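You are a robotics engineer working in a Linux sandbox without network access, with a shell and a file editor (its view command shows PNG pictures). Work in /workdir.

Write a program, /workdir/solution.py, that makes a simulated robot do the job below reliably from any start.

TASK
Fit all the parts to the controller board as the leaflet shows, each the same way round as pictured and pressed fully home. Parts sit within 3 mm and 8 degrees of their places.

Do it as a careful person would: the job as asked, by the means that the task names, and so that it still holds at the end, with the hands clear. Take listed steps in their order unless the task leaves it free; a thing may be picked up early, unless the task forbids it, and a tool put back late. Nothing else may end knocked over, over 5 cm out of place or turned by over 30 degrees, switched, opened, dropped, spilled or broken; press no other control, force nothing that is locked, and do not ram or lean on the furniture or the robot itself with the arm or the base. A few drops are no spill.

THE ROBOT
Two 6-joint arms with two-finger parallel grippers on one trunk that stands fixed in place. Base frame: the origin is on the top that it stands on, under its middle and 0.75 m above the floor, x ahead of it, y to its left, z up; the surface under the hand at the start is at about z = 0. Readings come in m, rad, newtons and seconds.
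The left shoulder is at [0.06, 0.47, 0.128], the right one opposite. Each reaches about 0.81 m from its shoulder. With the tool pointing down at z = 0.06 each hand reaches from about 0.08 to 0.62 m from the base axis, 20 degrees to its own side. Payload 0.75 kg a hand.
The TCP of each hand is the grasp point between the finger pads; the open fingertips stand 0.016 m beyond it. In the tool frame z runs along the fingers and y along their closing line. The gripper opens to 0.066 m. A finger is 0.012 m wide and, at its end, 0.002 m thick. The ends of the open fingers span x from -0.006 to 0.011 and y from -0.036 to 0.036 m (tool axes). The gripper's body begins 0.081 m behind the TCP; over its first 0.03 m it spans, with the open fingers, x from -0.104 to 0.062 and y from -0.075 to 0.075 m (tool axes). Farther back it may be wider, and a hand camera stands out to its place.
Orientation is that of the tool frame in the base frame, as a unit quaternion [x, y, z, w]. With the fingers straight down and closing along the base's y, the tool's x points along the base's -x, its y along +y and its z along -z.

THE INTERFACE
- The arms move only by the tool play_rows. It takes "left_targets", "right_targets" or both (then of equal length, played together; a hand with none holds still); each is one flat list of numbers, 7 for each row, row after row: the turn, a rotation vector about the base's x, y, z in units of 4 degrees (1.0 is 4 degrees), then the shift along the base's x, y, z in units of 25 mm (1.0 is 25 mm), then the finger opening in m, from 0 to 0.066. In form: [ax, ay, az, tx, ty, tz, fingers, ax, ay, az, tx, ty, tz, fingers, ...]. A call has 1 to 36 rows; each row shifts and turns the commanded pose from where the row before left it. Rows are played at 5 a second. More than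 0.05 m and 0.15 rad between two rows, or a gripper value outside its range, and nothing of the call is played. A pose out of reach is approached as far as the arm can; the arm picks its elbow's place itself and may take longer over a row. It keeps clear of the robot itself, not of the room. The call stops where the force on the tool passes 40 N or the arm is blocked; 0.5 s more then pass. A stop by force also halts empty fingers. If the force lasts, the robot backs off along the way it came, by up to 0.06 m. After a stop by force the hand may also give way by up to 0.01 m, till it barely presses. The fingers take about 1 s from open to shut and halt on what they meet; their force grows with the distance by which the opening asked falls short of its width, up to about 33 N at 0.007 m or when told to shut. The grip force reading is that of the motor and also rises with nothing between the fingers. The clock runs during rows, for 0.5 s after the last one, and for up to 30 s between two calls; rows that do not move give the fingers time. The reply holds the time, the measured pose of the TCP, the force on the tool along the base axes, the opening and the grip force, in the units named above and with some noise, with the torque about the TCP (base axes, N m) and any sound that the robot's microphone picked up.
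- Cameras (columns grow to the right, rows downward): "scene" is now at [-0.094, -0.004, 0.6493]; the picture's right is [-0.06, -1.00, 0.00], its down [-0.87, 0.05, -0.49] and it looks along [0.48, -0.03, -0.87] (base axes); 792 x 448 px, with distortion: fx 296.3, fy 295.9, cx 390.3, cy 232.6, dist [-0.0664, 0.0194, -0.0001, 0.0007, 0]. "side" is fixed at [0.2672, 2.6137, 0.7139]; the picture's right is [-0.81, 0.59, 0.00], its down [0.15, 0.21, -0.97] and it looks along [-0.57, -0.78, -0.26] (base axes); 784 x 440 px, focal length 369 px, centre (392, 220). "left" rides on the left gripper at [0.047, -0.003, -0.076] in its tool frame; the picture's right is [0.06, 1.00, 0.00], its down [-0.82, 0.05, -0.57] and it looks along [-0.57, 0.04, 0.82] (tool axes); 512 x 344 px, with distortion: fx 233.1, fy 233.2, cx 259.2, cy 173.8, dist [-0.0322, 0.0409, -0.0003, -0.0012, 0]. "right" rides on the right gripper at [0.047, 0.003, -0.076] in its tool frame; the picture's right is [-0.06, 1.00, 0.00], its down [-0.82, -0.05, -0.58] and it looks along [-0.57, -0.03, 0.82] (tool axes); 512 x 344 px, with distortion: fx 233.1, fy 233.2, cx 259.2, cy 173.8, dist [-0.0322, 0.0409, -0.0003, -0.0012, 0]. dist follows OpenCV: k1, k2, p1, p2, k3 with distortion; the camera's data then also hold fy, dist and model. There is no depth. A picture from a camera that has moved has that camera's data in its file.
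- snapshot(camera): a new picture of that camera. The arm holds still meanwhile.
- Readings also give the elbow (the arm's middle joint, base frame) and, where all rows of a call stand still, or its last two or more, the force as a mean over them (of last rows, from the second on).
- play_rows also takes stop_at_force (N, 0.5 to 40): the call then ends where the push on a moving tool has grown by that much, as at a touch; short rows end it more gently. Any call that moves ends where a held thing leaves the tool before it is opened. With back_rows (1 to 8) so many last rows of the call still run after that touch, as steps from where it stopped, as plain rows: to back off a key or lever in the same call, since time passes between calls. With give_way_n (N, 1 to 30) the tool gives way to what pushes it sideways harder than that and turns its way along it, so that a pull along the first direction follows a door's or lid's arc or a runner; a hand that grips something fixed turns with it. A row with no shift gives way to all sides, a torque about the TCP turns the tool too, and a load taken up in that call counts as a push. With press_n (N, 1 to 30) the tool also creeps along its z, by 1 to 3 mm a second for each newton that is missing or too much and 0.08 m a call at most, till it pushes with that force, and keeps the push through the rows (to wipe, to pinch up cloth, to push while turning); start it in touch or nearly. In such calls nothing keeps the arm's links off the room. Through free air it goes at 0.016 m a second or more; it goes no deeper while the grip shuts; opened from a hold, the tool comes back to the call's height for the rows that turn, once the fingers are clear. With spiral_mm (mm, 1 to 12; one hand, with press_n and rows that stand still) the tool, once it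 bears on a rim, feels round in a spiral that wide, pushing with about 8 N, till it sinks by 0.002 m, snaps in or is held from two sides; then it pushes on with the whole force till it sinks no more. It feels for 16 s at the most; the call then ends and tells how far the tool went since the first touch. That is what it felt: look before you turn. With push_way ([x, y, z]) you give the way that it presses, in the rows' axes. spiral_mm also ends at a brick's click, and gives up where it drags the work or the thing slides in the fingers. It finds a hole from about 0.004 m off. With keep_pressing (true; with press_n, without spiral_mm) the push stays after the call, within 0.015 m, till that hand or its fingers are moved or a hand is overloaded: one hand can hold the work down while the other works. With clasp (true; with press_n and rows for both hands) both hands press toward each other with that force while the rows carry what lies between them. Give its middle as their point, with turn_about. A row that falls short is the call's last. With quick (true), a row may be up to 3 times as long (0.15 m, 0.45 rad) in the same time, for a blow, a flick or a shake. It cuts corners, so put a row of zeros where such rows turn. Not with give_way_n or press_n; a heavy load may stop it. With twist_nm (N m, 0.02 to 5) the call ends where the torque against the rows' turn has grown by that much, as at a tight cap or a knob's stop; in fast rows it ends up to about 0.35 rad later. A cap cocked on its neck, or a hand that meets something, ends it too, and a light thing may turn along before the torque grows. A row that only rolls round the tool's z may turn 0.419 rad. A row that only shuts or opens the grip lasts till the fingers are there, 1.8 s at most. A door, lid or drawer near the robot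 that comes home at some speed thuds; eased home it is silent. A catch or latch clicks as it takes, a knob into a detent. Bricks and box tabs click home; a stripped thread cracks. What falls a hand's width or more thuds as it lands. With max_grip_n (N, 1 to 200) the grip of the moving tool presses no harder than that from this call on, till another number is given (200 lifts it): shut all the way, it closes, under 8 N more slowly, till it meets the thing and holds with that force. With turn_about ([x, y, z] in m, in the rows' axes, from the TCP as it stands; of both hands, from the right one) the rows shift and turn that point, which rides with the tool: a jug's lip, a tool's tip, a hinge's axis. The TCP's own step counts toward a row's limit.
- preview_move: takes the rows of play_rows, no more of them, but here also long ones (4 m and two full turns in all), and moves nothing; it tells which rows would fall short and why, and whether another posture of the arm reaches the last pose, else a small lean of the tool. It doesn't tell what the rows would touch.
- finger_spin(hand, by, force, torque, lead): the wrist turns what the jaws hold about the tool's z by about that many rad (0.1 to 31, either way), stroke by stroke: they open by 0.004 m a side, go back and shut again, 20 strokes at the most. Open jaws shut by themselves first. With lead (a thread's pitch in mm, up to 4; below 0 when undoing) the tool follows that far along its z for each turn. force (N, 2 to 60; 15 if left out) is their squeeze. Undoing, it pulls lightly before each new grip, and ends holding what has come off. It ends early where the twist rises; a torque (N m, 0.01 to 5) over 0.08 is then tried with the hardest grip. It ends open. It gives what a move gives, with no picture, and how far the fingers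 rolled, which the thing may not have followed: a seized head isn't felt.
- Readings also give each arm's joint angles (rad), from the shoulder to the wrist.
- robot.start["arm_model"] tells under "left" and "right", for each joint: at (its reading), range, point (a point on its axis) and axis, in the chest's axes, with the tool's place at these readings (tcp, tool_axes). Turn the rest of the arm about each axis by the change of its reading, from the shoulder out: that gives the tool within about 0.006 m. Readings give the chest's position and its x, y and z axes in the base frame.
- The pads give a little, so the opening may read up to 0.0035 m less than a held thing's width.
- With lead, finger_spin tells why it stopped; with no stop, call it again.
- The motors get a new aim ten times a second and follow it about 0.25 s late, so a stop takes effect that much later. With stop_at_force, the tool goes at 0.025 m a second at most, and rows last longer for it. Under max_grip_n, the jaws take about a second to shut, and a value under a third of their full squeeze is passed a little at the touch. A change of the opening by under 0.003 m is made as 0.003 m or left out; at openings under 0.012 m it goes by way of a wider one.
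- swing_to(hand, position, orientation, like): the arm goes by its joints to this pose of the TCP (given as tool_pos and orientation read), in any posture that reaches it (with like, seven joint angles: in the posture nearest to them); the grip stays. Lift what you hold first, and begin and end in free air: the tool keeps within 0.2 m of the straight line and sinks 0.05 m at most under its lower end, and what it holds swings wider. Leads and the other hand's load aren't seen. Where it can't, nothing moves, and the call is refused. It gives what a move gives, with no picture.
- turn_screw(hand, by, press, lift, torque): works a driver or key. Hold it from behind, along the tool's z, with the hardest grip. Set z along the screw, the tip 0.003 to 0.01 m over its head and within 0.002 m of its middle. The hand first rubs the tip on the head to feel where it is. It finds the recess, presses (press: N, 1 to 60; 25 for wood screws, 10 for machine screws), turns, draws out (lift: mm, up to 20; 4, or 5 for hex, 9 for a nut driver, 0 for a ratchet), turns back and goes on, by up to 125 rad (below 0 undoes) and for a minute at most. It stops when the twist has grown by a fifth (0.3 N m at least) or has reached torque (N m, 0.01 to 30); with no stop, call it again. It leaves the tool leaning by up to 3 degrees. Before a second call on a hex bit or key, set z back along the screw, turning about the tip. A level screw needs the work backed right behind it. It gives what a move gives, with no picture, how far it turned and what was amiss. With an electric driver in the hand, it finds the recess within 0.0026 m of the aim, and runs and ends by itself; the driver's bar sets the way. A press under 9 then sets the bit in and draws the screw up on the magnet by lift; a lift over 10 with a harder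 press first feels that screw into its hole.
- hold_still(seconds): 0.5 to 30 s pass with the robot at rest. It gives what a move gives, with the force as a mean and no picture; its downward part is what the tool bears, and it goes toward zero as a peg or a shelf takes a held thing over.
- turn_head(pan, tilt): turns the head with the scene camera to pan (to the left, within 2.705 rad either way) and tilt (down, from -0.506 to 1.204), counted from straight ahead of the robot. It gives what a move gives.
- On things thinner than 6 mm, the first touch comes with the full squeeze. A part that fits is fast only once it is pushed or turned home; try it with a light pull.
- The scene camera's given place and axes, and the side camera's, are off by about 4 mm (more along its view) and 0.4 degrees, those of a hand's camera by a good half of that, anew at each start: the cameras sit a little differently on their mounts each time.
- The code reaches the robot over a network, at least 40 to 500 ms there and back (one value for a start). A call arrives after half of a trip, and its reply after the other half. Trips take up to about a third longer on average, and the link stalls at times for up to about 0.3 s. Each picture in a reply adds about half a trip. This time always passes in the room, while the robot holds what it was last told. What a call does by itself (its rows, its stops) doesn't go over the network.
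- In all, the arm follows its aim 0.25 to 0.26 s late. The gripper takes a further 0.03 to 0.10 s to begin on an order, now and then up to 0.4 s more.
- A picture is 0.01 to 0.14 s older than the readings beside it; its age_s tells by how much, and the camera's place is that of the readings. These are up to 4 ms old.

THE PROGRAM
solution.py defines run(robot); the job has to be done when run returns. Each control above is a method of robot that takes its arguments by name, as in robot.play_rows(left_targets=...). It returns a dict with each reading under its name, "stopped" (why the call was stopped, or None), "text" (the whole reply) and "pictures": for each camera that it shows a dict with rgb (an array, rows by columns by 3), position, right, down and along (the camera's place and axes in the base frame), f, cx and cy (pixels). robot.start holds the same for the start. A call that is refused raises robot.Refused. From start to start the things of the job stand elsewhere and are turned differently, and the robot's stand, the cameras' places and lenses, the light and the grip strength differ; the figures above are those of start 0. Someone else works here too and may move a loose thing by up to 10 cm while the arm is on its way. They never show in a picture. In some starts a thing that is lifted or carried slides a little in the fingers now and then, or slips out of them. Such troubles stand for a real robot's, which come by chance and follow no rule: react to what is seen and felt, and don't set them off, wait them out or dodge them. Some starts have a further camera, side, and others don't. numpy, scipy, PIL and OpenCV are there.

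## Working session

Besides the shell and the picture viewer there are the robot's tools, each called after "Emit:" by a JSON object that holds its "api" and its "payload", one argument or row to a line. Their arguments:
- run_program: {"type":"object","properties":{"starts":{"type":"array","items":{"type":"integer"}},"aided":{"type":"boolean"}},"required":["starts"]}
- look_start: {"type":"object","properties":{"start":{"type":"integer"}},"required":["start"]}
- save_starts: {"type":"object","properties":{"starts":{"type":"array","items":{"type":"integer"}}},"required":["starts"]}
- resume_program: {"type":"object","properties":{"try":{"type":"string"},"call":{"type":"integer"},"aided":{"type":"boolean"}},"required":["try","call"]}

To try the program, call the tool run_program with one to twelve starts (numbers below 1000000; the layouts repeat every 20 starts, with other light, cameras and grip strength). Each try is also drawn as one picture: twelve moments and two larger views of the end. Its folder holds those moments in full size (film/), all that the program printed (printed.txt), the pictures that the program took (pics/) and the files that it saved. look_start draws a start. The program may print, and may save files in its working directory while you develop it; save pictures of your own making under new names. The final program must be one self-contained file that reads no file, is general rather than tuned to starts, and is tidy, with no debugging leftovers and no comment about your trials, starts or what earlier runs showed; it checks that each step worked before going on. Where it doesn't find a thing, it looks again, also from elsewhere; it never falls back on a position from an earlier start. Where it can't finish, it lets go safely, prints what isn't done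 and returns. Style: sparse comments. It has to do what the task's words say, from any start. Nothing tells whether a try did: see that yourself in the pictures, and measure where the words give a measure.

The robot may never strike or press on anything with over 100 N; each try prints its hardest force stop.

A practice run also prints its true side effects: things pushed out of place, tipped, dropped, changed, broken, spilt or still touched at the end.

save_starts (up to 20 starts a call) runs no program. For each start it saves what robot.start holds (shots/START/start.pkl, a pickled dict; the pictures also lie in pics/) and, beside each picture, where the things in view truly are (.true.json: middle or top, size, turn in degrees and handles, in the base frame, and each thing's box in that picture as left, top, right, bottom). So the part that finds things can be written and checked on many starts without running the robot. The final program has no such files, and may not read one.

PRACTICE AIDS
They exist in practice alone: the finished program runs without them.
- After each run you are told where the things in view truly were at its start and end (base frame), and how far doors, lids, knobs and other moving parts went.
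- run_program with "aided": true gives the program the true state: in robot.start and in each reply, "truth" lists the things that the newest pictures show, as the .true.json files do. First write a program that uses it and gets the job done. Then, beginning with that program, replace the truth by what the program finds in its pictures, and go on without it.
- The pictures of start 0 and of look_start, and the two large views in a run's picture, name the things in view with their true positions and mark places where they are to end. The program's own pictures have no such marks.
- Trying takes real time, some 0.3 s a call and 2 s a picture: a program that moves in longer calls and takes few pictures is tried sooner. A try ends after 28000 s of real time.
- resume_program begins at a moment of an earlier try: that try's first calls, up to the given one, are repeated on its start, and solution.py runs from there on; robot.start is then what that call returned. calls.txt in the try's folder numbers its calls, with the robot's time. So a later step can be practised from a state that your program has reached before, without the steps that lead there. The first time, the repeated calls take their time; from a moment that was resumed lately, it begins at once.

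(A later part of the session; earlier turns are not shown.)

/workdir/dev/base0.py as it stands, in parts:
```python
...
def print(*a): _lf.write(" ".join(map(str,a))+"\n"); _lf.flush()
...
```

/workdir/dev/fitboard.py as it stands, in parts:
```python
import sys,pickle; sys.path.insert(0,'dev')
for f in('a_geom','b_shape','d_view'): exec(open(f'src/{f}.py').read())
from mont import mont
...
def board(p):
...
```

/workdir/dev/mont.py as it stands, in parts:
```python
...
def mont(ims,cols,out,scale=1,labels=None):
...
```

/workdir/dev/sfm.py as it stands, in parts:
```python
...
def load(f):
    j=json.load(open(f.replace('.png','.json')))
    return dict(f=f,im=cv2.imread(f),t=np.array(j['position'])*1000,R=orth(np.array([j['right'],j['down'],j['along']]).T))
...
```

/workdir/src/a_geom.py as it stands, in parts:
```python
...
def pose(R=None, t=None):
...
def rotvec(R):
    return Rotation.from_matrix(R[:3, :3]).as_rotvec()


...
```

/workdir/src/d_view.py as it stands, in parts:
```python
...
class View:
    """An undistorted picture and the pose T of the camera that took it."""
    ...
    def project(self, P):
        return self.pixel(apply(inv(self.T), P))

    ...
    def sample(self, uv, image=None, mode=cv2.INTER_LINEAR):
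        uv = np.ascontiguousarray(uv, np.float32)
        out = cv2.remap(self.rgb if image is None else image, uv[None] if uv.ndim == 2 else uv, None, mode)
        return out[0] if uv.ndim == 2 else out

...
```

```bash
cd /workdir; cat dev/base0.py dev/kin0.py dev/mont.py dev/t6.py; cat solution.py | tail -40
```

```text
import numpy as np, pickle, time, os
_lf=open("log.txt","w")
def print(*a): _lf.write(" ".join(map(str,a))+"\n"); _lf.flush()
from scipy.spatial.transform import Rotation as Rot
D=np.pi/180
R0=np.diag([-1.,1,-1])
def tool(yaw=0,tilt=0):
    # tilt>0: body leans to camera side (toward robot at yaw 0)
    return Rot.from_euler('z',yaw*D).as_matrix()@Rot.from_euler('y',-tilt*D).as_matrix()@R0
class Dev:
    def __init__(s,robot):
        s.r=robot; s.last=robot.start; s.log=[('start',{},robot.start)]
        s.cmd={h:s.pose(h) for h in('left','right')}; s.op={h:0.066 for h in ('left','right')}
    def pose(s,h):
        return np.array(s.last[h+'_tool_pos']),Rot.from_quat(s.last[h+'_orientation']).as_matrix()
    def call(s,name,**k):
        t=time.time(); r=getattr(s.r,name)(**k); s.log.append((name,k,r))
        if 'left_tool_pos' in r: s.last=r
        print(name,'%.2fs'%(time.time()-t),'t',r.get('time'),list(r.get('pictures',{})),r.get('stopped'))
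        return r
    def go(s,h,p,R=None,op=None,step=0.03,rs=0.12,still=0,**k):
        p0,Ra=s.cmd[h]; p=np.array(p,float)
        if R is None: R=Ra
        if op is not None: s.op[h]=op
        w=Rot.from_matrix(R@Ra.T).as_rotvec(); d=p-p0
        n=max(1,int(np.ceil(max(np.linalg.norm(d)/step,np.linalg.norm(w)/rs))))
        rows=[list(w/n/(4*D))+list(d/n/0.025)+[s.op[h]]]*n+[[0]*6+[s.op[h]]]*still
        while rows:
            r=s.call('play_rows',**{h+'_targets':[float(x) for row in rows[:36] for x in row]},**k); rows=rows[36:]
        s.cmd[h]=(p,R)
        q,Q=s.pose(h); print('  err',np.round((q-p)*1000,1),np.round(Rot.from_matrix(Q@R.T).as_rotvec()/D,1),'F',r[h+'_force'],r[h+'_opening'])
        return r
    def snap(s,h): return s.call('snapshot',camera=h)
    def save(s,n='log.pkl'): pickle.dump(s.log,open(n,'wb'))
def rz(a): c,s=np.cos(a),np.sin(a); return np.array([[c,-s,0],[s,c,0],[0,0,1]])
def ry(a): c,s=np.cos(a),np.sin(a); return np.array([[c,0,s],[0,1,0],[-s,0,c]])
SH={'left':np.array([.06,.47,.128]),'right':np.array([.06,-.47,.128])}
LO=np.array([-3.05,-1.815,.035,-3.05,-1.83,-3.05]);HI=np.array([3.05,1.22,3.107,3.05,2.2,3.05])
def fk(h,q):
    A=rz(q[0])@ry(q[1]); p=SH[h]+A@[.0595,0,.3]; A=A@ry(q[2]); p=p+A@[0,0,.3]; A=A@rz(q[3])@ry(q[4])@rz(q[5])
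    return p+A@[0,0,.1997],A
def ik(h,p,R):
    w=p-.1997*R[:,2]-SH[h]; q0=np.arctan2(w[1],w[0]); r=np.hypot(w[0],w[1]); L=np.hypot(.0595,.3); f=np.arctan2(.0595,.3)
    c=(w@w-L*L-.09)/(2*L*.3)
    if abs(c)>1: return None
    e=np.arccos(c); q1=np.arctan2(r,w[2])-np.arctan2(.3*np.sin(e),L+.3*np.cos(e))-f; q2=e+f
    M=(rz(q0)@ry(q1+q2)).T@R
    return np.array([q0,q1,q2,np.arctan2(M[1,2],M[0,2]),np.arccos(M[2,2]),np.arctan2(M[2,1],-M[2,0])])
def okq(q): return q is not None and (q>LO+.1).all() and (q<HI-.1).all() and q[4]>.25 and q[2]>.5 and abs(q[3])<1.9
def goj(d,h,p,R,op=None,still=2):
    q0=ik(h,*d.cmd[h]); q1=ik(h,np.array(p),R)
    if op is not None: d.op[h]=op
    p0=d.cmd[h][0]
    for n in range(1,60):
        P=[(p0+(p-p0)*t,fk(h,q0+(q1-q0)*t)[1]) for t in np.linspace(0,1,n+1)]; P[0]=d.cmd[h]
        rows=[(Rot.from_matrix(b[1]@a[1].T).as_rotvec(),b[0]-a[0]) for a,b in zip(P,P[1:])]
        if all(np.linalg.norm(w)<.14 and np.linalg.norm(t)<.04 for w,t in rows): break
    rows=[list(w/(4*D))+list(t/.025)+[d.op[h]] for w,t in rows]+[[0]*6+[d.op[h]]]*still
    while rows:
        r=d.call('play_rows',**{h+'_targets':[float(x) for row in rows[:36] for x in row]}); rows=rows[36:]
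    d.cmd[h]=(np.array(p),R); d.log[-1][1]['cmd']=(h,np.array(p),R)
    q,Q=d.pose(h); print('  err',np.round((q-p)*1000,1),np.round(Rot.from_matrix(Q@R.T).as_rotvec()/D,1),'F',r[h+'_force'],r[h+'_opening'])
    return r
import cv2,numpy as np,sys,glob
def mont(ims,cols,out,scale=1,labels=None):
    ims=[cv2.resize(np.ascontiguousarray(i),None,fx=scale,fy=scale,interpolation=cv2.INTER_CUBIC) if scale!=1 else np.ascontiguousarray(i).copy() for i in ims]
    h=max(i.shape[0] for i in ims); w=max(i.shape[1] for i in ims)
    o=[]
    for k,i in enumerate(ims):
        z=np.zeros((h,w,3),np.uint8); z[:i.shape[0],:i.shape[1]]=i
        if labels: 
            cv2.putText(z,str(labels[k]),(3,14),0,0.5,(0,0,0),3); cv2.putText(z,str(labels[k]),(3,14),0,0.5,(0,255,255),1)
        o.append(z)
    while len(o)%cols: o.append(np.zeros_like(o[0]))
    cv2.imwrite(out,np.vstack([np.hstack(o[i:i+cols]) for i in range(0,len(o),cols)]))
if __name__=='__main__':
    run,cols,scale=sys.argv[1],int(sys.argv[2]),float(sys.argv[3])
    fs=[glob.glob(f'{run}/pics/{int(n):03d}_[lr]*t.png')[0] for n in sys.argv[4:]]
    mont([cv2.imread(f)[::-1,::-1] for f in fs],cols,'/workdir/v/a.png',scale,sys.argv[4:])
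import sys; sys.path.insert(0,'dev')
from sfm import *
from mont import mont
run=sys.argv[1]; ids=list(map(int,sys.argv[2:]))
I=pickle.load(open(f'runs/{run}/index.pkl','rb'))
G={}
for t,h,p in I: G.setdefault((t['name'],tuple(t['centre']),t['yaw'],t['tilt'],h),[]).append(p)
ims=[];lab=[]
for n,(k,ps) in enumerate(G.items()):
    if not ids: print(n,k,len(ps))
    if n not in ids: continue
    for j,p in enumerate(ps):
        R=orth(np.array([p['right'],p['down'],p['along']]).T); u=proj(R,p['position']*1000,np.array(k[1])*1000)
        c=cv2.getRectSubPix(p['rgb'][...,::-1].copy(),(130,130),tuple(map(float,u)))[::-1,::-1]
        ims.append(c);lab.append(f'{n}.{j}')
if ids: mont(ims,7,'v/a.png',1.8,lab)
    c=(w@w-L*L-.09)/(2*L*.3)
    if abs(c)>1: return None
    e=np.arccos(c); q1=np.arctan2(r,w[2])-np.arctan2(.3*np.sin(e),L+.3*np.cos(e))-f; q2=e+f
    M=(rz(q0)@ry(q1+q2)).T@R
    return np.array([q0,q1,q2,np.arctan2(M[1,2],M[0,2]),np.arccos(M[2,2]),np.arctan2(M[2,1],-M[2,0])])
def okq(q): return q is not None and (q>LO+.1).all() and (q<HI-.1).all() and q[4]>.25 and q[2]>.5 and abs(q[3])<1.9
def goj(d,h,p,R,op=None,still=2):
    q0=ik(h,*d.cmd[h]); q1=ik(h,np.array(p),R)
    if op is not None: d.op[h]=op
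    p0=d.cmd[h][0]
    for n in range(1,60):
        P=[(p0+(p-p0)*t,fk(h,q0+(q1-q0)*t)[1]) for t in np.linspace(0,1,n+1)]; P[0]=d.cmd[h]
        rows=[(Rot.from_matrix(b[1]@a[1].T).as_rotvec(),b[0]-a[0]) for a,b in zip(P,P[1:])]
        if all(np.linalg.norm(w)<.14 and np.linalg.norm(t)<.04 for w,t in rows): break
    rows=[list(w/(4*D))+list(t/.025)+[d.op[h]] for w,t in rows]+[[0]*6+[d.op[h]]]*still
    while rows:
        r=d.call('play_rows',**{h+'_targets':[float(x) for row in rows[:36] for x in row]}); rows=rows[36:]
    d.cmd[h]=(np.array(p),R); d.log[-1][1]['cmd']=(h,np.array(p),R)
    q,Q=d.pose(h); print('  err',np.round((q-p)*1000,1),np.round(Rot.from_matrix(Q@R.T).as_rotvec()/D,1),'F',r[h+'_force'],r[h+'_opening'])
    return r
def run(robot):
    d=Dev(robot); out=[]
    park={'left':np.array([.2,.38,.2]),'right':np.array([.2,-.38,.2])}
    goj(d,'left',park['left'],tool(0,0)); h='right'
    goj(d,h,np.array([.32,-.07,.08]),tool(0,0))
    def rec(tag,r): out.append((tag,{a:b for a,b in r.items() if a.startswith(h) or a=='time'}))
    def rows(tag,t,still=0,**k):
        rec(tag,d.call('play_rows',right_targets=[0,0,0]+[x/25 for x in t]+[.066]+[0,0,0,0,0,0,.066]*still,**k))
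    rec('start',d.last)
    for i in range(6): rec('hold',d.call('hold_still',seconds=.5))
    for i in range(6): rows('zero',[0,0,0])
    for i in range(3): rows('zero8',[0,0,0],8)
    for ax in range(3):
        for s in (1,-1):
            for i in range(10): rows('xyz'[ax]+str(s),np.eye(3)[ax]*s*(1.5 if ax==2 else .7),1)
    for i in range(3):
        rows('up',[0,0,20],2); rows('down',[0,0,-20],2)
    for i in range(3):
        rows('up',[0,0,20],2); rows('downslow',[0,0,-20],2,stop_at_force=30)
    pickle.dump(out,open('out.pkl','wb'))
```

View /workdir/start0/pics/000_scene.png

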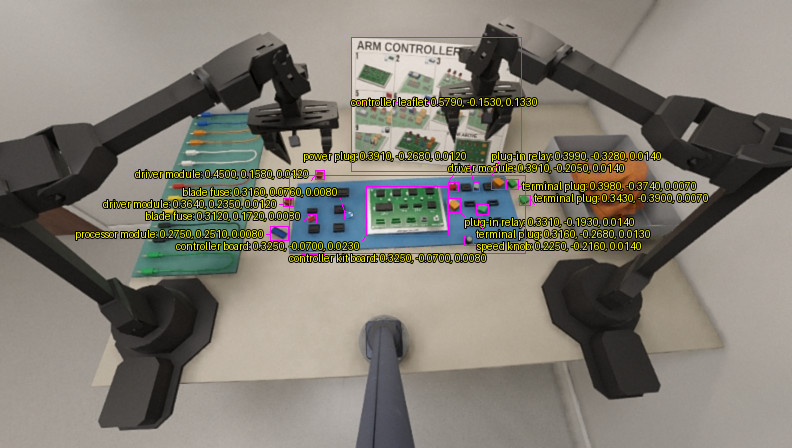

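```bash
cd /workdir; export OMP_NUM_THREADS=1; python3 dev/t6.py 004_start5 0 1 2 3; ls shots/0 shots/0/pics; python3 -c "
import pickle
p,T=pickle.load(open('dev/board.pkl','rb'));print({k:round(float(x),2) for k,x in p.items()})"
```

```text
shots/0:
pics
start.pkl

shots/0/pics:
000_left.json
000_left.png
000_left.true.json
000_right.json
000_right.png
000_right.true.json
000_scene.json
000_scene.png
000_scene.true.json
000_side.json
000_side.png
000_side.true.json
{'pz': 22.4, 'pw': 180.32, 'ph': 122.21, 'px': 0.09, 'py': 0.95, 'plz': 13.29, 'plx': 0.09, 'ply': 0.86, 'kx': 0.15, 'ky': 0.82, 'y1': 43.13, 'y2': 0.0, 'y3': -42.13, 'dw': 23.05, 'dh': 17.99, 'dz': 8.32, 'cw': 44.06, 'ch': 20.61, 'rw': 21.53, 'rh': 17.99, 'rz': 9.96, 'fw': 21.97, 'fh': 7.53, 'fz': 8.95, 'mw': 23.55, 'mh': 10.04, 'mz': 10.0, 'miw': 19.98, 'mih': 6.25, 'vw': 13.59, 'viw': 9.85, 'sz': 6.11, 'sw': 11.9, 'shz': 38.84, 'shd': 5.59, 'so': 0.96, 'sl': 0.6, 'hx1': -170.6, 'hx2': -233.04, 'hx3': 171.38, 'hx4': 233.71, 'hy1': 63.54, 'hy2': 9.22, 'hy3': -45.05, 'hz': 9.71, 'hcw': 48.12, 'hch': 24.56, 'hdw': 27.0, 'hdh': 22.08, 'hfw': 10.08, 'hfh': 11.43, 'hrw': 25.84, 'hrh': 21.91, 'hmw': 27.5, 'hmh': 14.03, 'hvw': 16.98, 'hrz': 9.67, 'hmz': 9.53, 'hfz': 9.68, 'xd1': -62.0, 'xd2': -19.97, 'xd3': 22.13, 'xr': 66.0, 'xc': -55.07, 'xf1': -4.95, 'xf2': 30.14, 'xm1': -66.11, 'xm2': -28.03, 'xm3': 10.05, 'xv': 42.14, 'xs': 72.21, 'capy': 20.11, 'capz': 7.02, 'capd': 6.27, 'scx': 85.26, 'scy': 56.2, 'scd': 4.93, 'scz': 1.88, 'rs': 4.02, 'rsw': 12.6, 'fsw': 15.0, 'slw': 1.3, 'kz': 6.0, 'plw': 198.87, 'plh': 139.02, 'kw': 580.0, 'kh': 210.0}
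```

View /workdir/v/a.png

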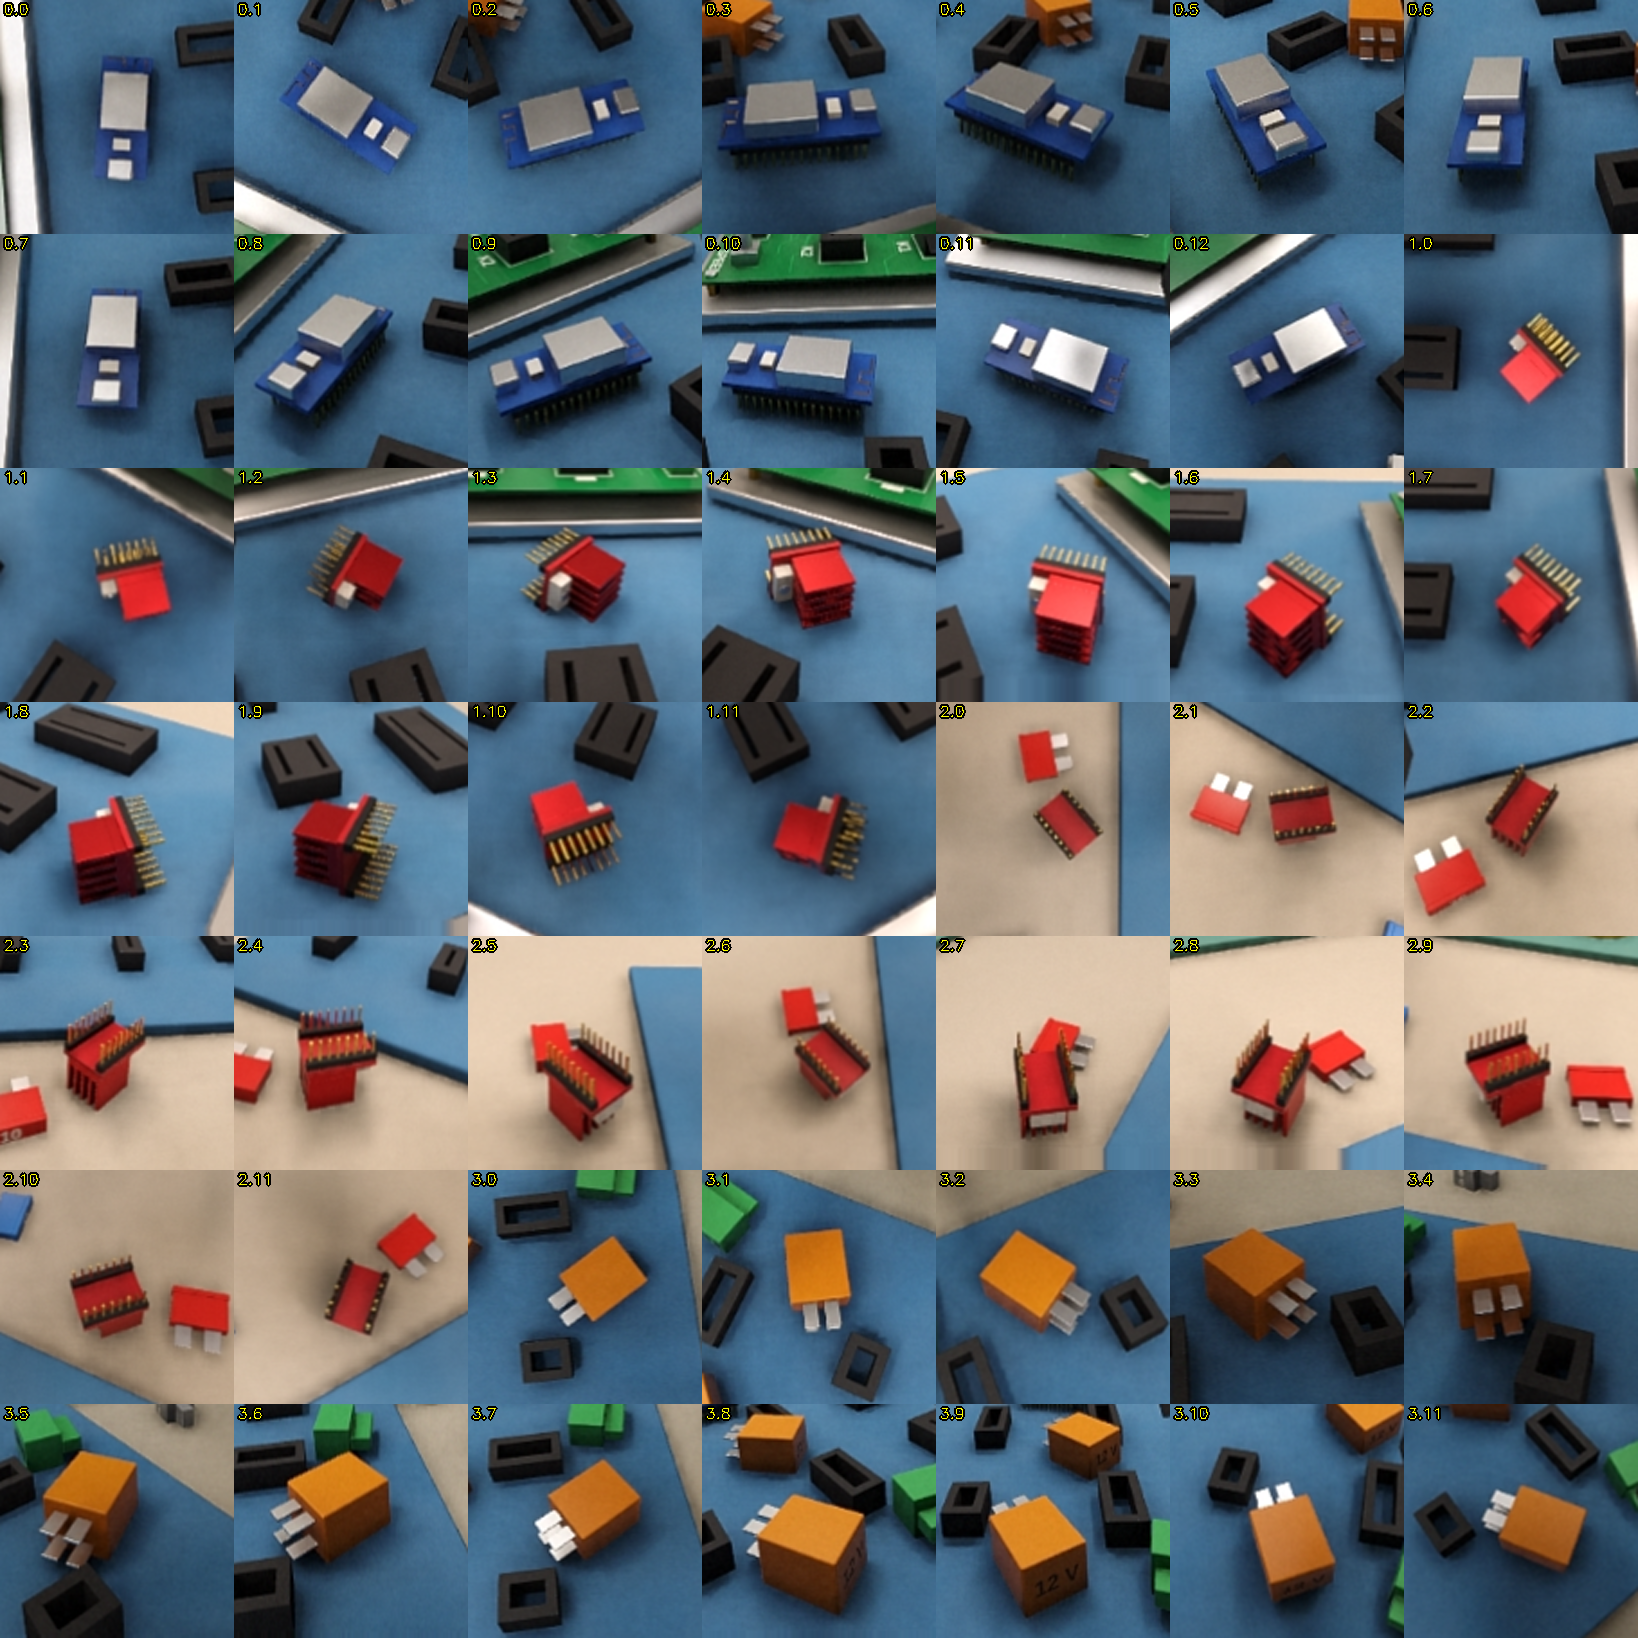

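```bash
cd /workdir; export OMP_NUM_THREADS=1; python3 dev/t6.py 004_start5 5 6 7 9
```

```text
(no output)
```

View /workdir/v/a.png

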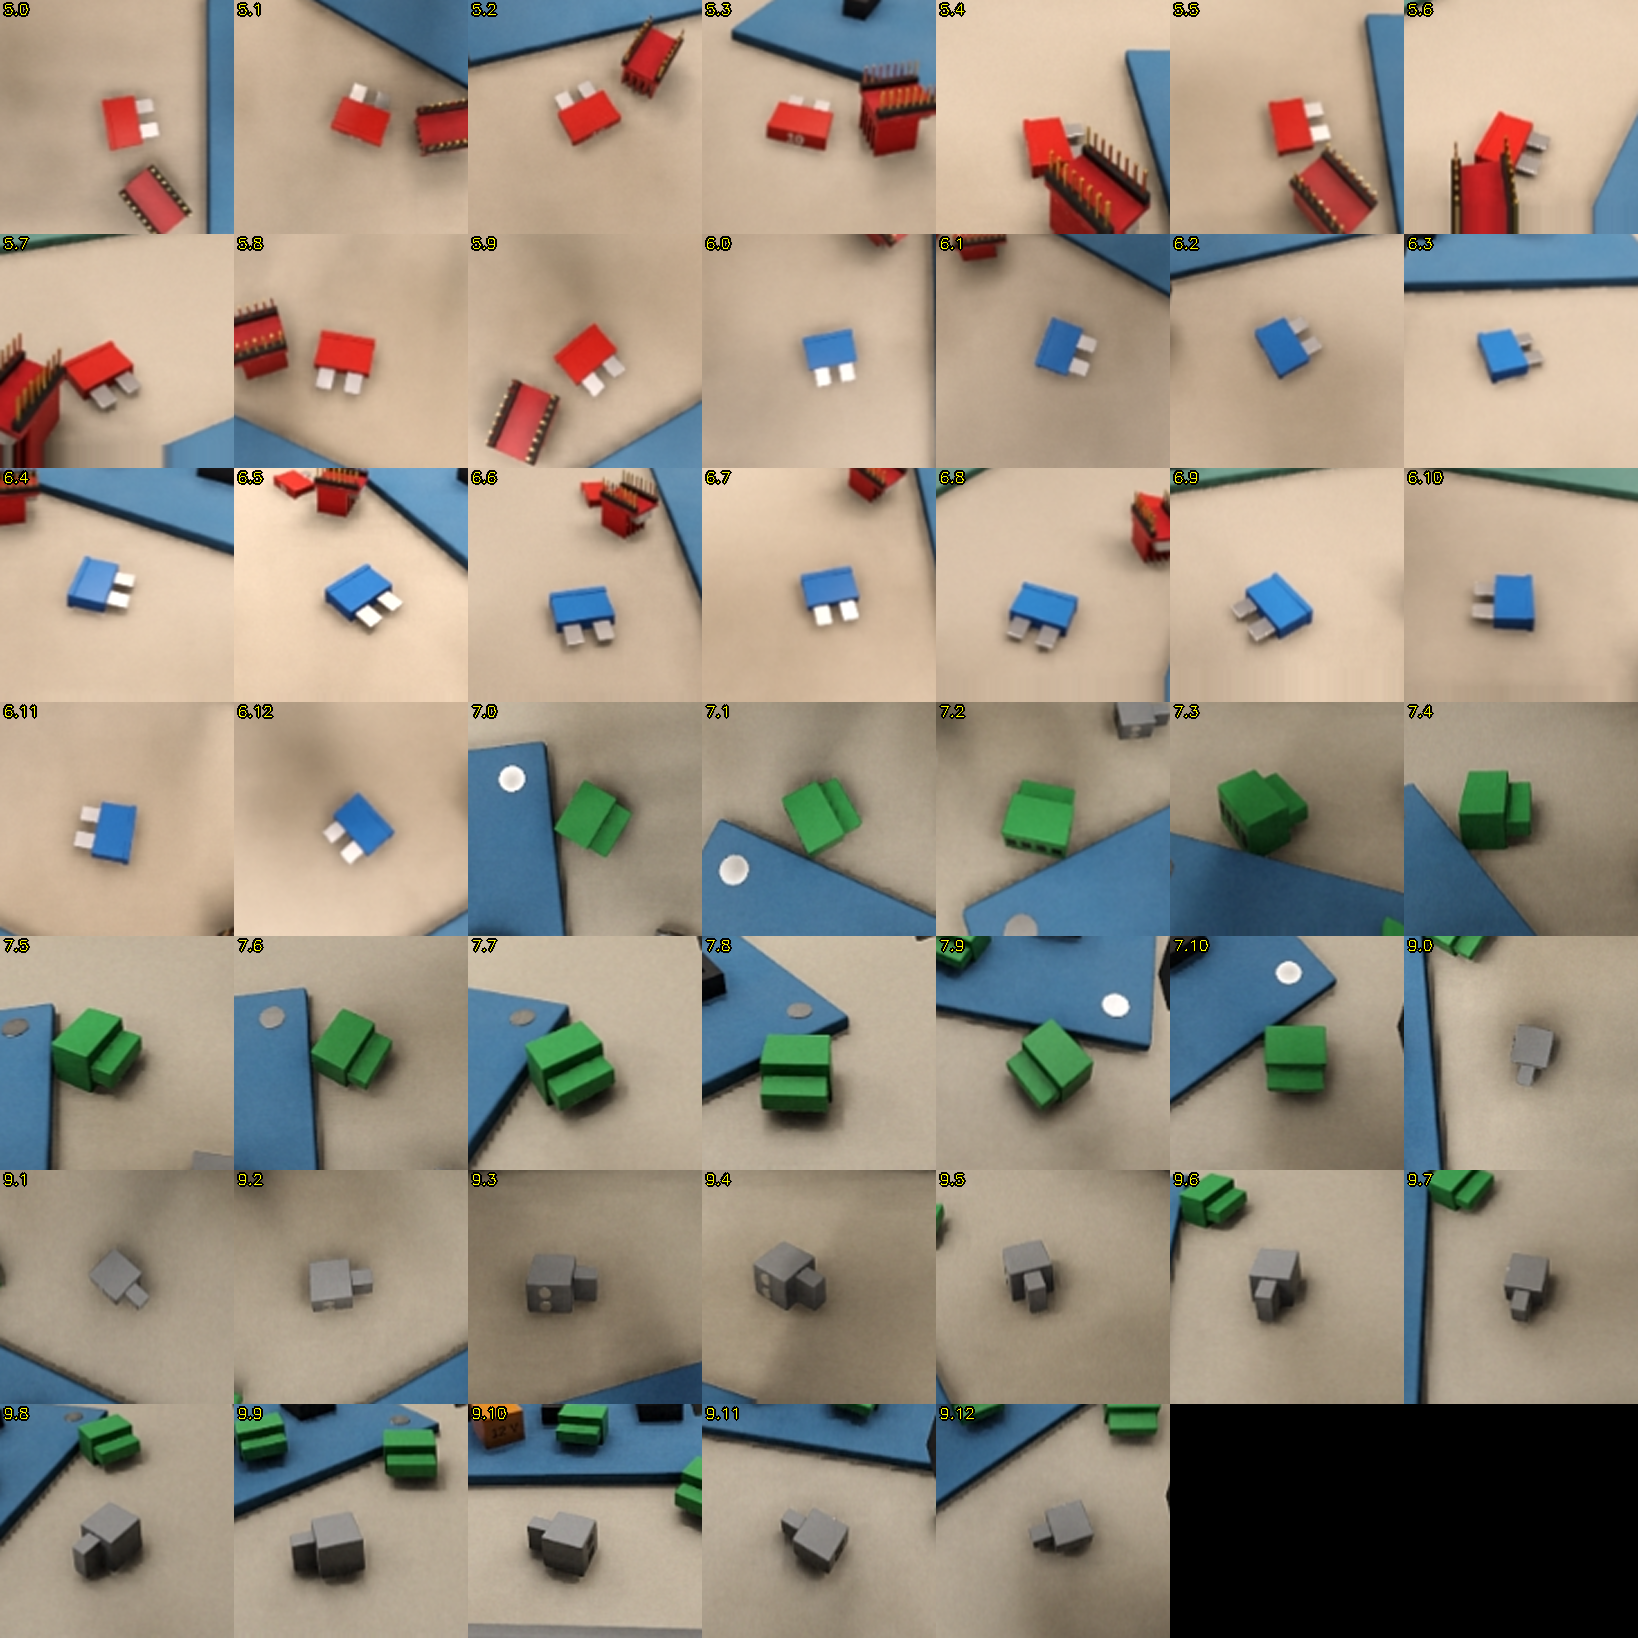

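```bash
cd /workdir; export OMP_NUM_THREADS=1; ls runs/006_start6/pics | head -40; python3 - <<'E'
import pickle
L=pickle.load(open('runs/006_start6/log.pkl','rb'))
n=0
for name,k,r in L:
    if name=='snapshot':
        print(k,last['left_opening'],last['right_opening'],last['left_orientation'],last['left_tool_pos'],[ (p['position'],p['right']) for p in r['pictures'].values()][0] if n<2 else ''); n+=1
    else: last=r
E
```

```text
000_left.json
000_left.png
000_right.json
000_right.png
000_scene.json
000_scene.png
000_side.json
000_side.png
047_left.json
047_left.png
050_left.json
050_left.png
052_left.json
052_left.png
055_left.json
055_left.png
057_left.json
057_left.png
059_left.json
059_left.png
062_left.json
062_left.png
107_left.json
107_left.png
109_left.json
109_left.png
112_left.json
112_left.png
114_left.json
114_left.png
116_left.json
116_left.png
119_left.json
119_left.png
121_left.json
121_left.png
206_right.json
206_right.png
208_right.json
208_right.png
{'camera': 'left'} 0.0661 0.0661 [-0.002, 0.977, 0.004, -0.215] [0.148, 0.1521, 0.0786] (array([0.138 , 0.149 , 0.1671]), array([-0.0527,  0.998 ,  0.0334]))
{'camera': 'left'} 0.05 0.0661 [-0.004, 0.977, 0.005, -0.215] [0.1483, 0.1525, 0.0787] (array([0.138 , 0.1492, 0.167 ]), array([-0.0582,  0.9976,  0.0356]))
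{'camera': 'left'} 0.035 0.0661 [-0.004, 0.976, 0.006, -0.216] [0.1481, 0.1528, 0.079] 
{'camera': 'left'} 0.0199 0.0661 [-0.004, 0.977, 0.004, -0.214] [0.1483, 0.1525, 0.0789] 
{'camera': 'left'} 0.0119 0.0661 [-0.004, 0.977, 0.005, -0.215] [0.1481, 0.153, 0.0792] 
{'camera': 'left'} 0.0059 0.0661 [-0.004, 0.977, 0.005, -0.215] [0.148, 0.153, 0.0794] 
{'camera': 'left'} 0.0 0.0661 [-0.004, 0.977, 0.005, -0.215] [0.148, 0.1531, 0.0795] 
{'camera': 'left'} 0.0661 0.0661 [-0.003, 0.977, 0.003, -0.213] [0.1496, 0.1515, 0.0777] 
{'camera': 'left'} 0.05 0.0661 [-0.002, 0.977, 0.004, -0.214] [0.1494, 0.1519, 0.0779] 
{'camera': 'left'} 0.035 0.0661 [-0.002, 0.977, 0.004, -0.214] [0.149, 0.1522, 0.0783] 
{'camera': 'left'} 0.0199 0.0661 [-0.002, 0.977, 0.004, -0.214] [0.1489, 0.1524, 0.0784] 
{'camera': 'left'} 0.0119 0.0661 [-0.002, 0.977, 0.004, -0.214] [0.1488, 0.1525, 0.0785] 
{'camera': 'left'} 0.0059 0.0661 [-0.002, 0.977, 0.004, -0.214] [0.1488, 0.1526, 0.0787] 
{'camera': 'left'} 0.0 0.0661 [-0.001, 0.977, 0.005, -0.214] [0.1488, 0.1526, 0.0788] 
{'camera': 'right'} 0.0661 0.0661 [0.001, 1.0, -0.004, 0.0] [0.1964, 0.3835, 0.2024] 
{'camera': 'right'} 0.0661 0.05 [0.001, 1.0, -0.004, 0.001] [0.1964, 0.3835, 0.2024] 
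{'camera': 'right'} 0.0661 0.035 [0.001, 1.0, -0.004, 0.001] [0.1964, 0.3835, 0.2024] 
{'camera': 'right'} 0.0661 0.0199 [0.001, 1.0, -0.004, 0.001] [0.1964, 0.3835, 0.2024] 
{'camera': 'right'} 0.0661 0.0119 [0.001, 1.0, -0.004, 0.001] [0.1964, 0.3835, 0.2024] 
{'camera': 'right'} 0.0661 0.0059 [0.001, 1.0, -0.004, 0.001] [0.1964, 0.3835, 0.2024] 
{'camera': 'right'} 0.0661 0.0 [0.001, 1.0, -0.004, 0.001] [0.1964, 0.3835, 0.2024] 
```

```bash
cd /workdir; export OMP_NUM_THREADS=1; python3 - <<'E'
import cv2,glob,sys
sys.path.insert(0,'dev')
from mont import mont
fs=sorted(glob.glob('runs/006_start6/pics/*_left.png'))[1:8]
ims=[((cv2.imread(fs[i])/255.)**.5*255).astype('uint8') for i in (0,2,3,6)]
mont(ims,2,'v/a.png',1.7)
E
```

```text
(no output)
```

View /workdir/v/a.png

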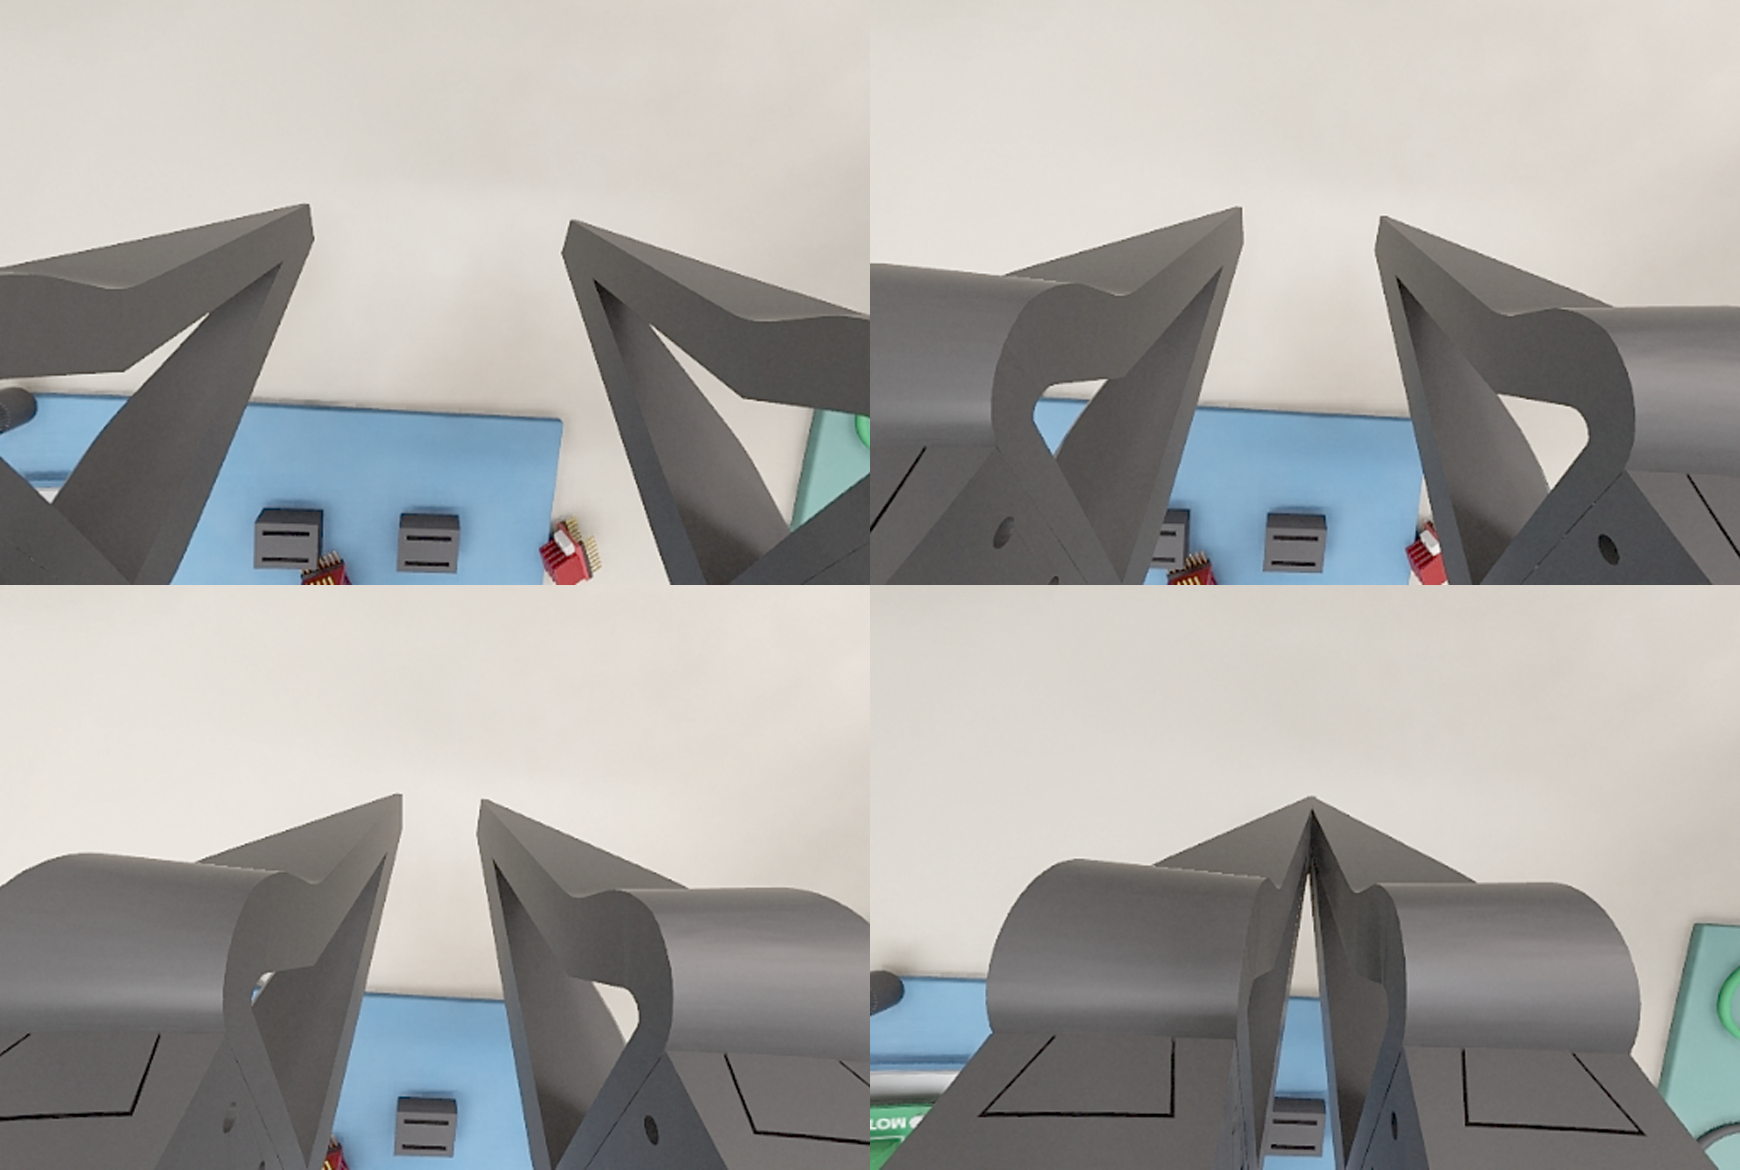

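```bash
cd /workdir; export OMP_NUM_THREADS=1; cat > dev/t10.py <<'E'
import sys,pickle; sys.path.insert(0,'dev')
for f in('a_geom','b_shape','d_view'): exec(open(f'src/{f}.py').read())
from mont import mont
np.set_printoptions(precision=2,suppress=True,linewidth=160)
L=pickle.load(open('runs/006_start6/log.pkl','rb'))
st=L[0][2]
def tp(r,h): return pose(Rotation.from_quat(r[h+'_orientation']).as_matrix(),np.array(r[h+'_tool_pos'])*1000)
M={h:inv(tp(st,h))@View(st['pictures'][h]).read for h in('left','right')}
for h in M: print(h,M[h][:3,3],rotvec(M[h])/DEG, repr(st[h+'_orientation']))
S=[]
for name,k,r in L:
    if name=='snapshot':
        h=k['camera']; v=View(r['pictures'][h]); v.T=M[h]; S.append((h,last[h+'_opening']*1000,v))
    else: last=r
if __name__=='__main__':
    ims=[]
    for h,o,v in [S[0],S[2],S[14]]:
        for s in(-1,1):
            X,Z=np.meshgrid(np.arange(-45,35,.2),np.arange(-70,25,.2))
            im=v.sample(v.project(np.stack([X,X*0+s*o/2,Z],-1))); im=((im/255)**.5*255).astype('uint8')[...,::-1].copy()
            for x in range(-40,35,10): im[:,(x+45)*5]=(0,255,255) if x else (0,0,255)
            for z in range(-70,25,10): im[(z+70)*5]=(0,255,255) if z else (0,0,255)
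            ims.append(im)
    mont(ims,3,'v/a.png',1.3)
E
python3 dev/t10.py
```

```text
left [ 46.25  -2.48 -75.66] [-28.1  -26.46  83.77] [0.001, 1.0, 0.004, -0.005]
right [ 47.39   3.62 -75.68] [-26.83 -28.66  90.34] [-0.003, 1.0, -0.005, -0.006]
```

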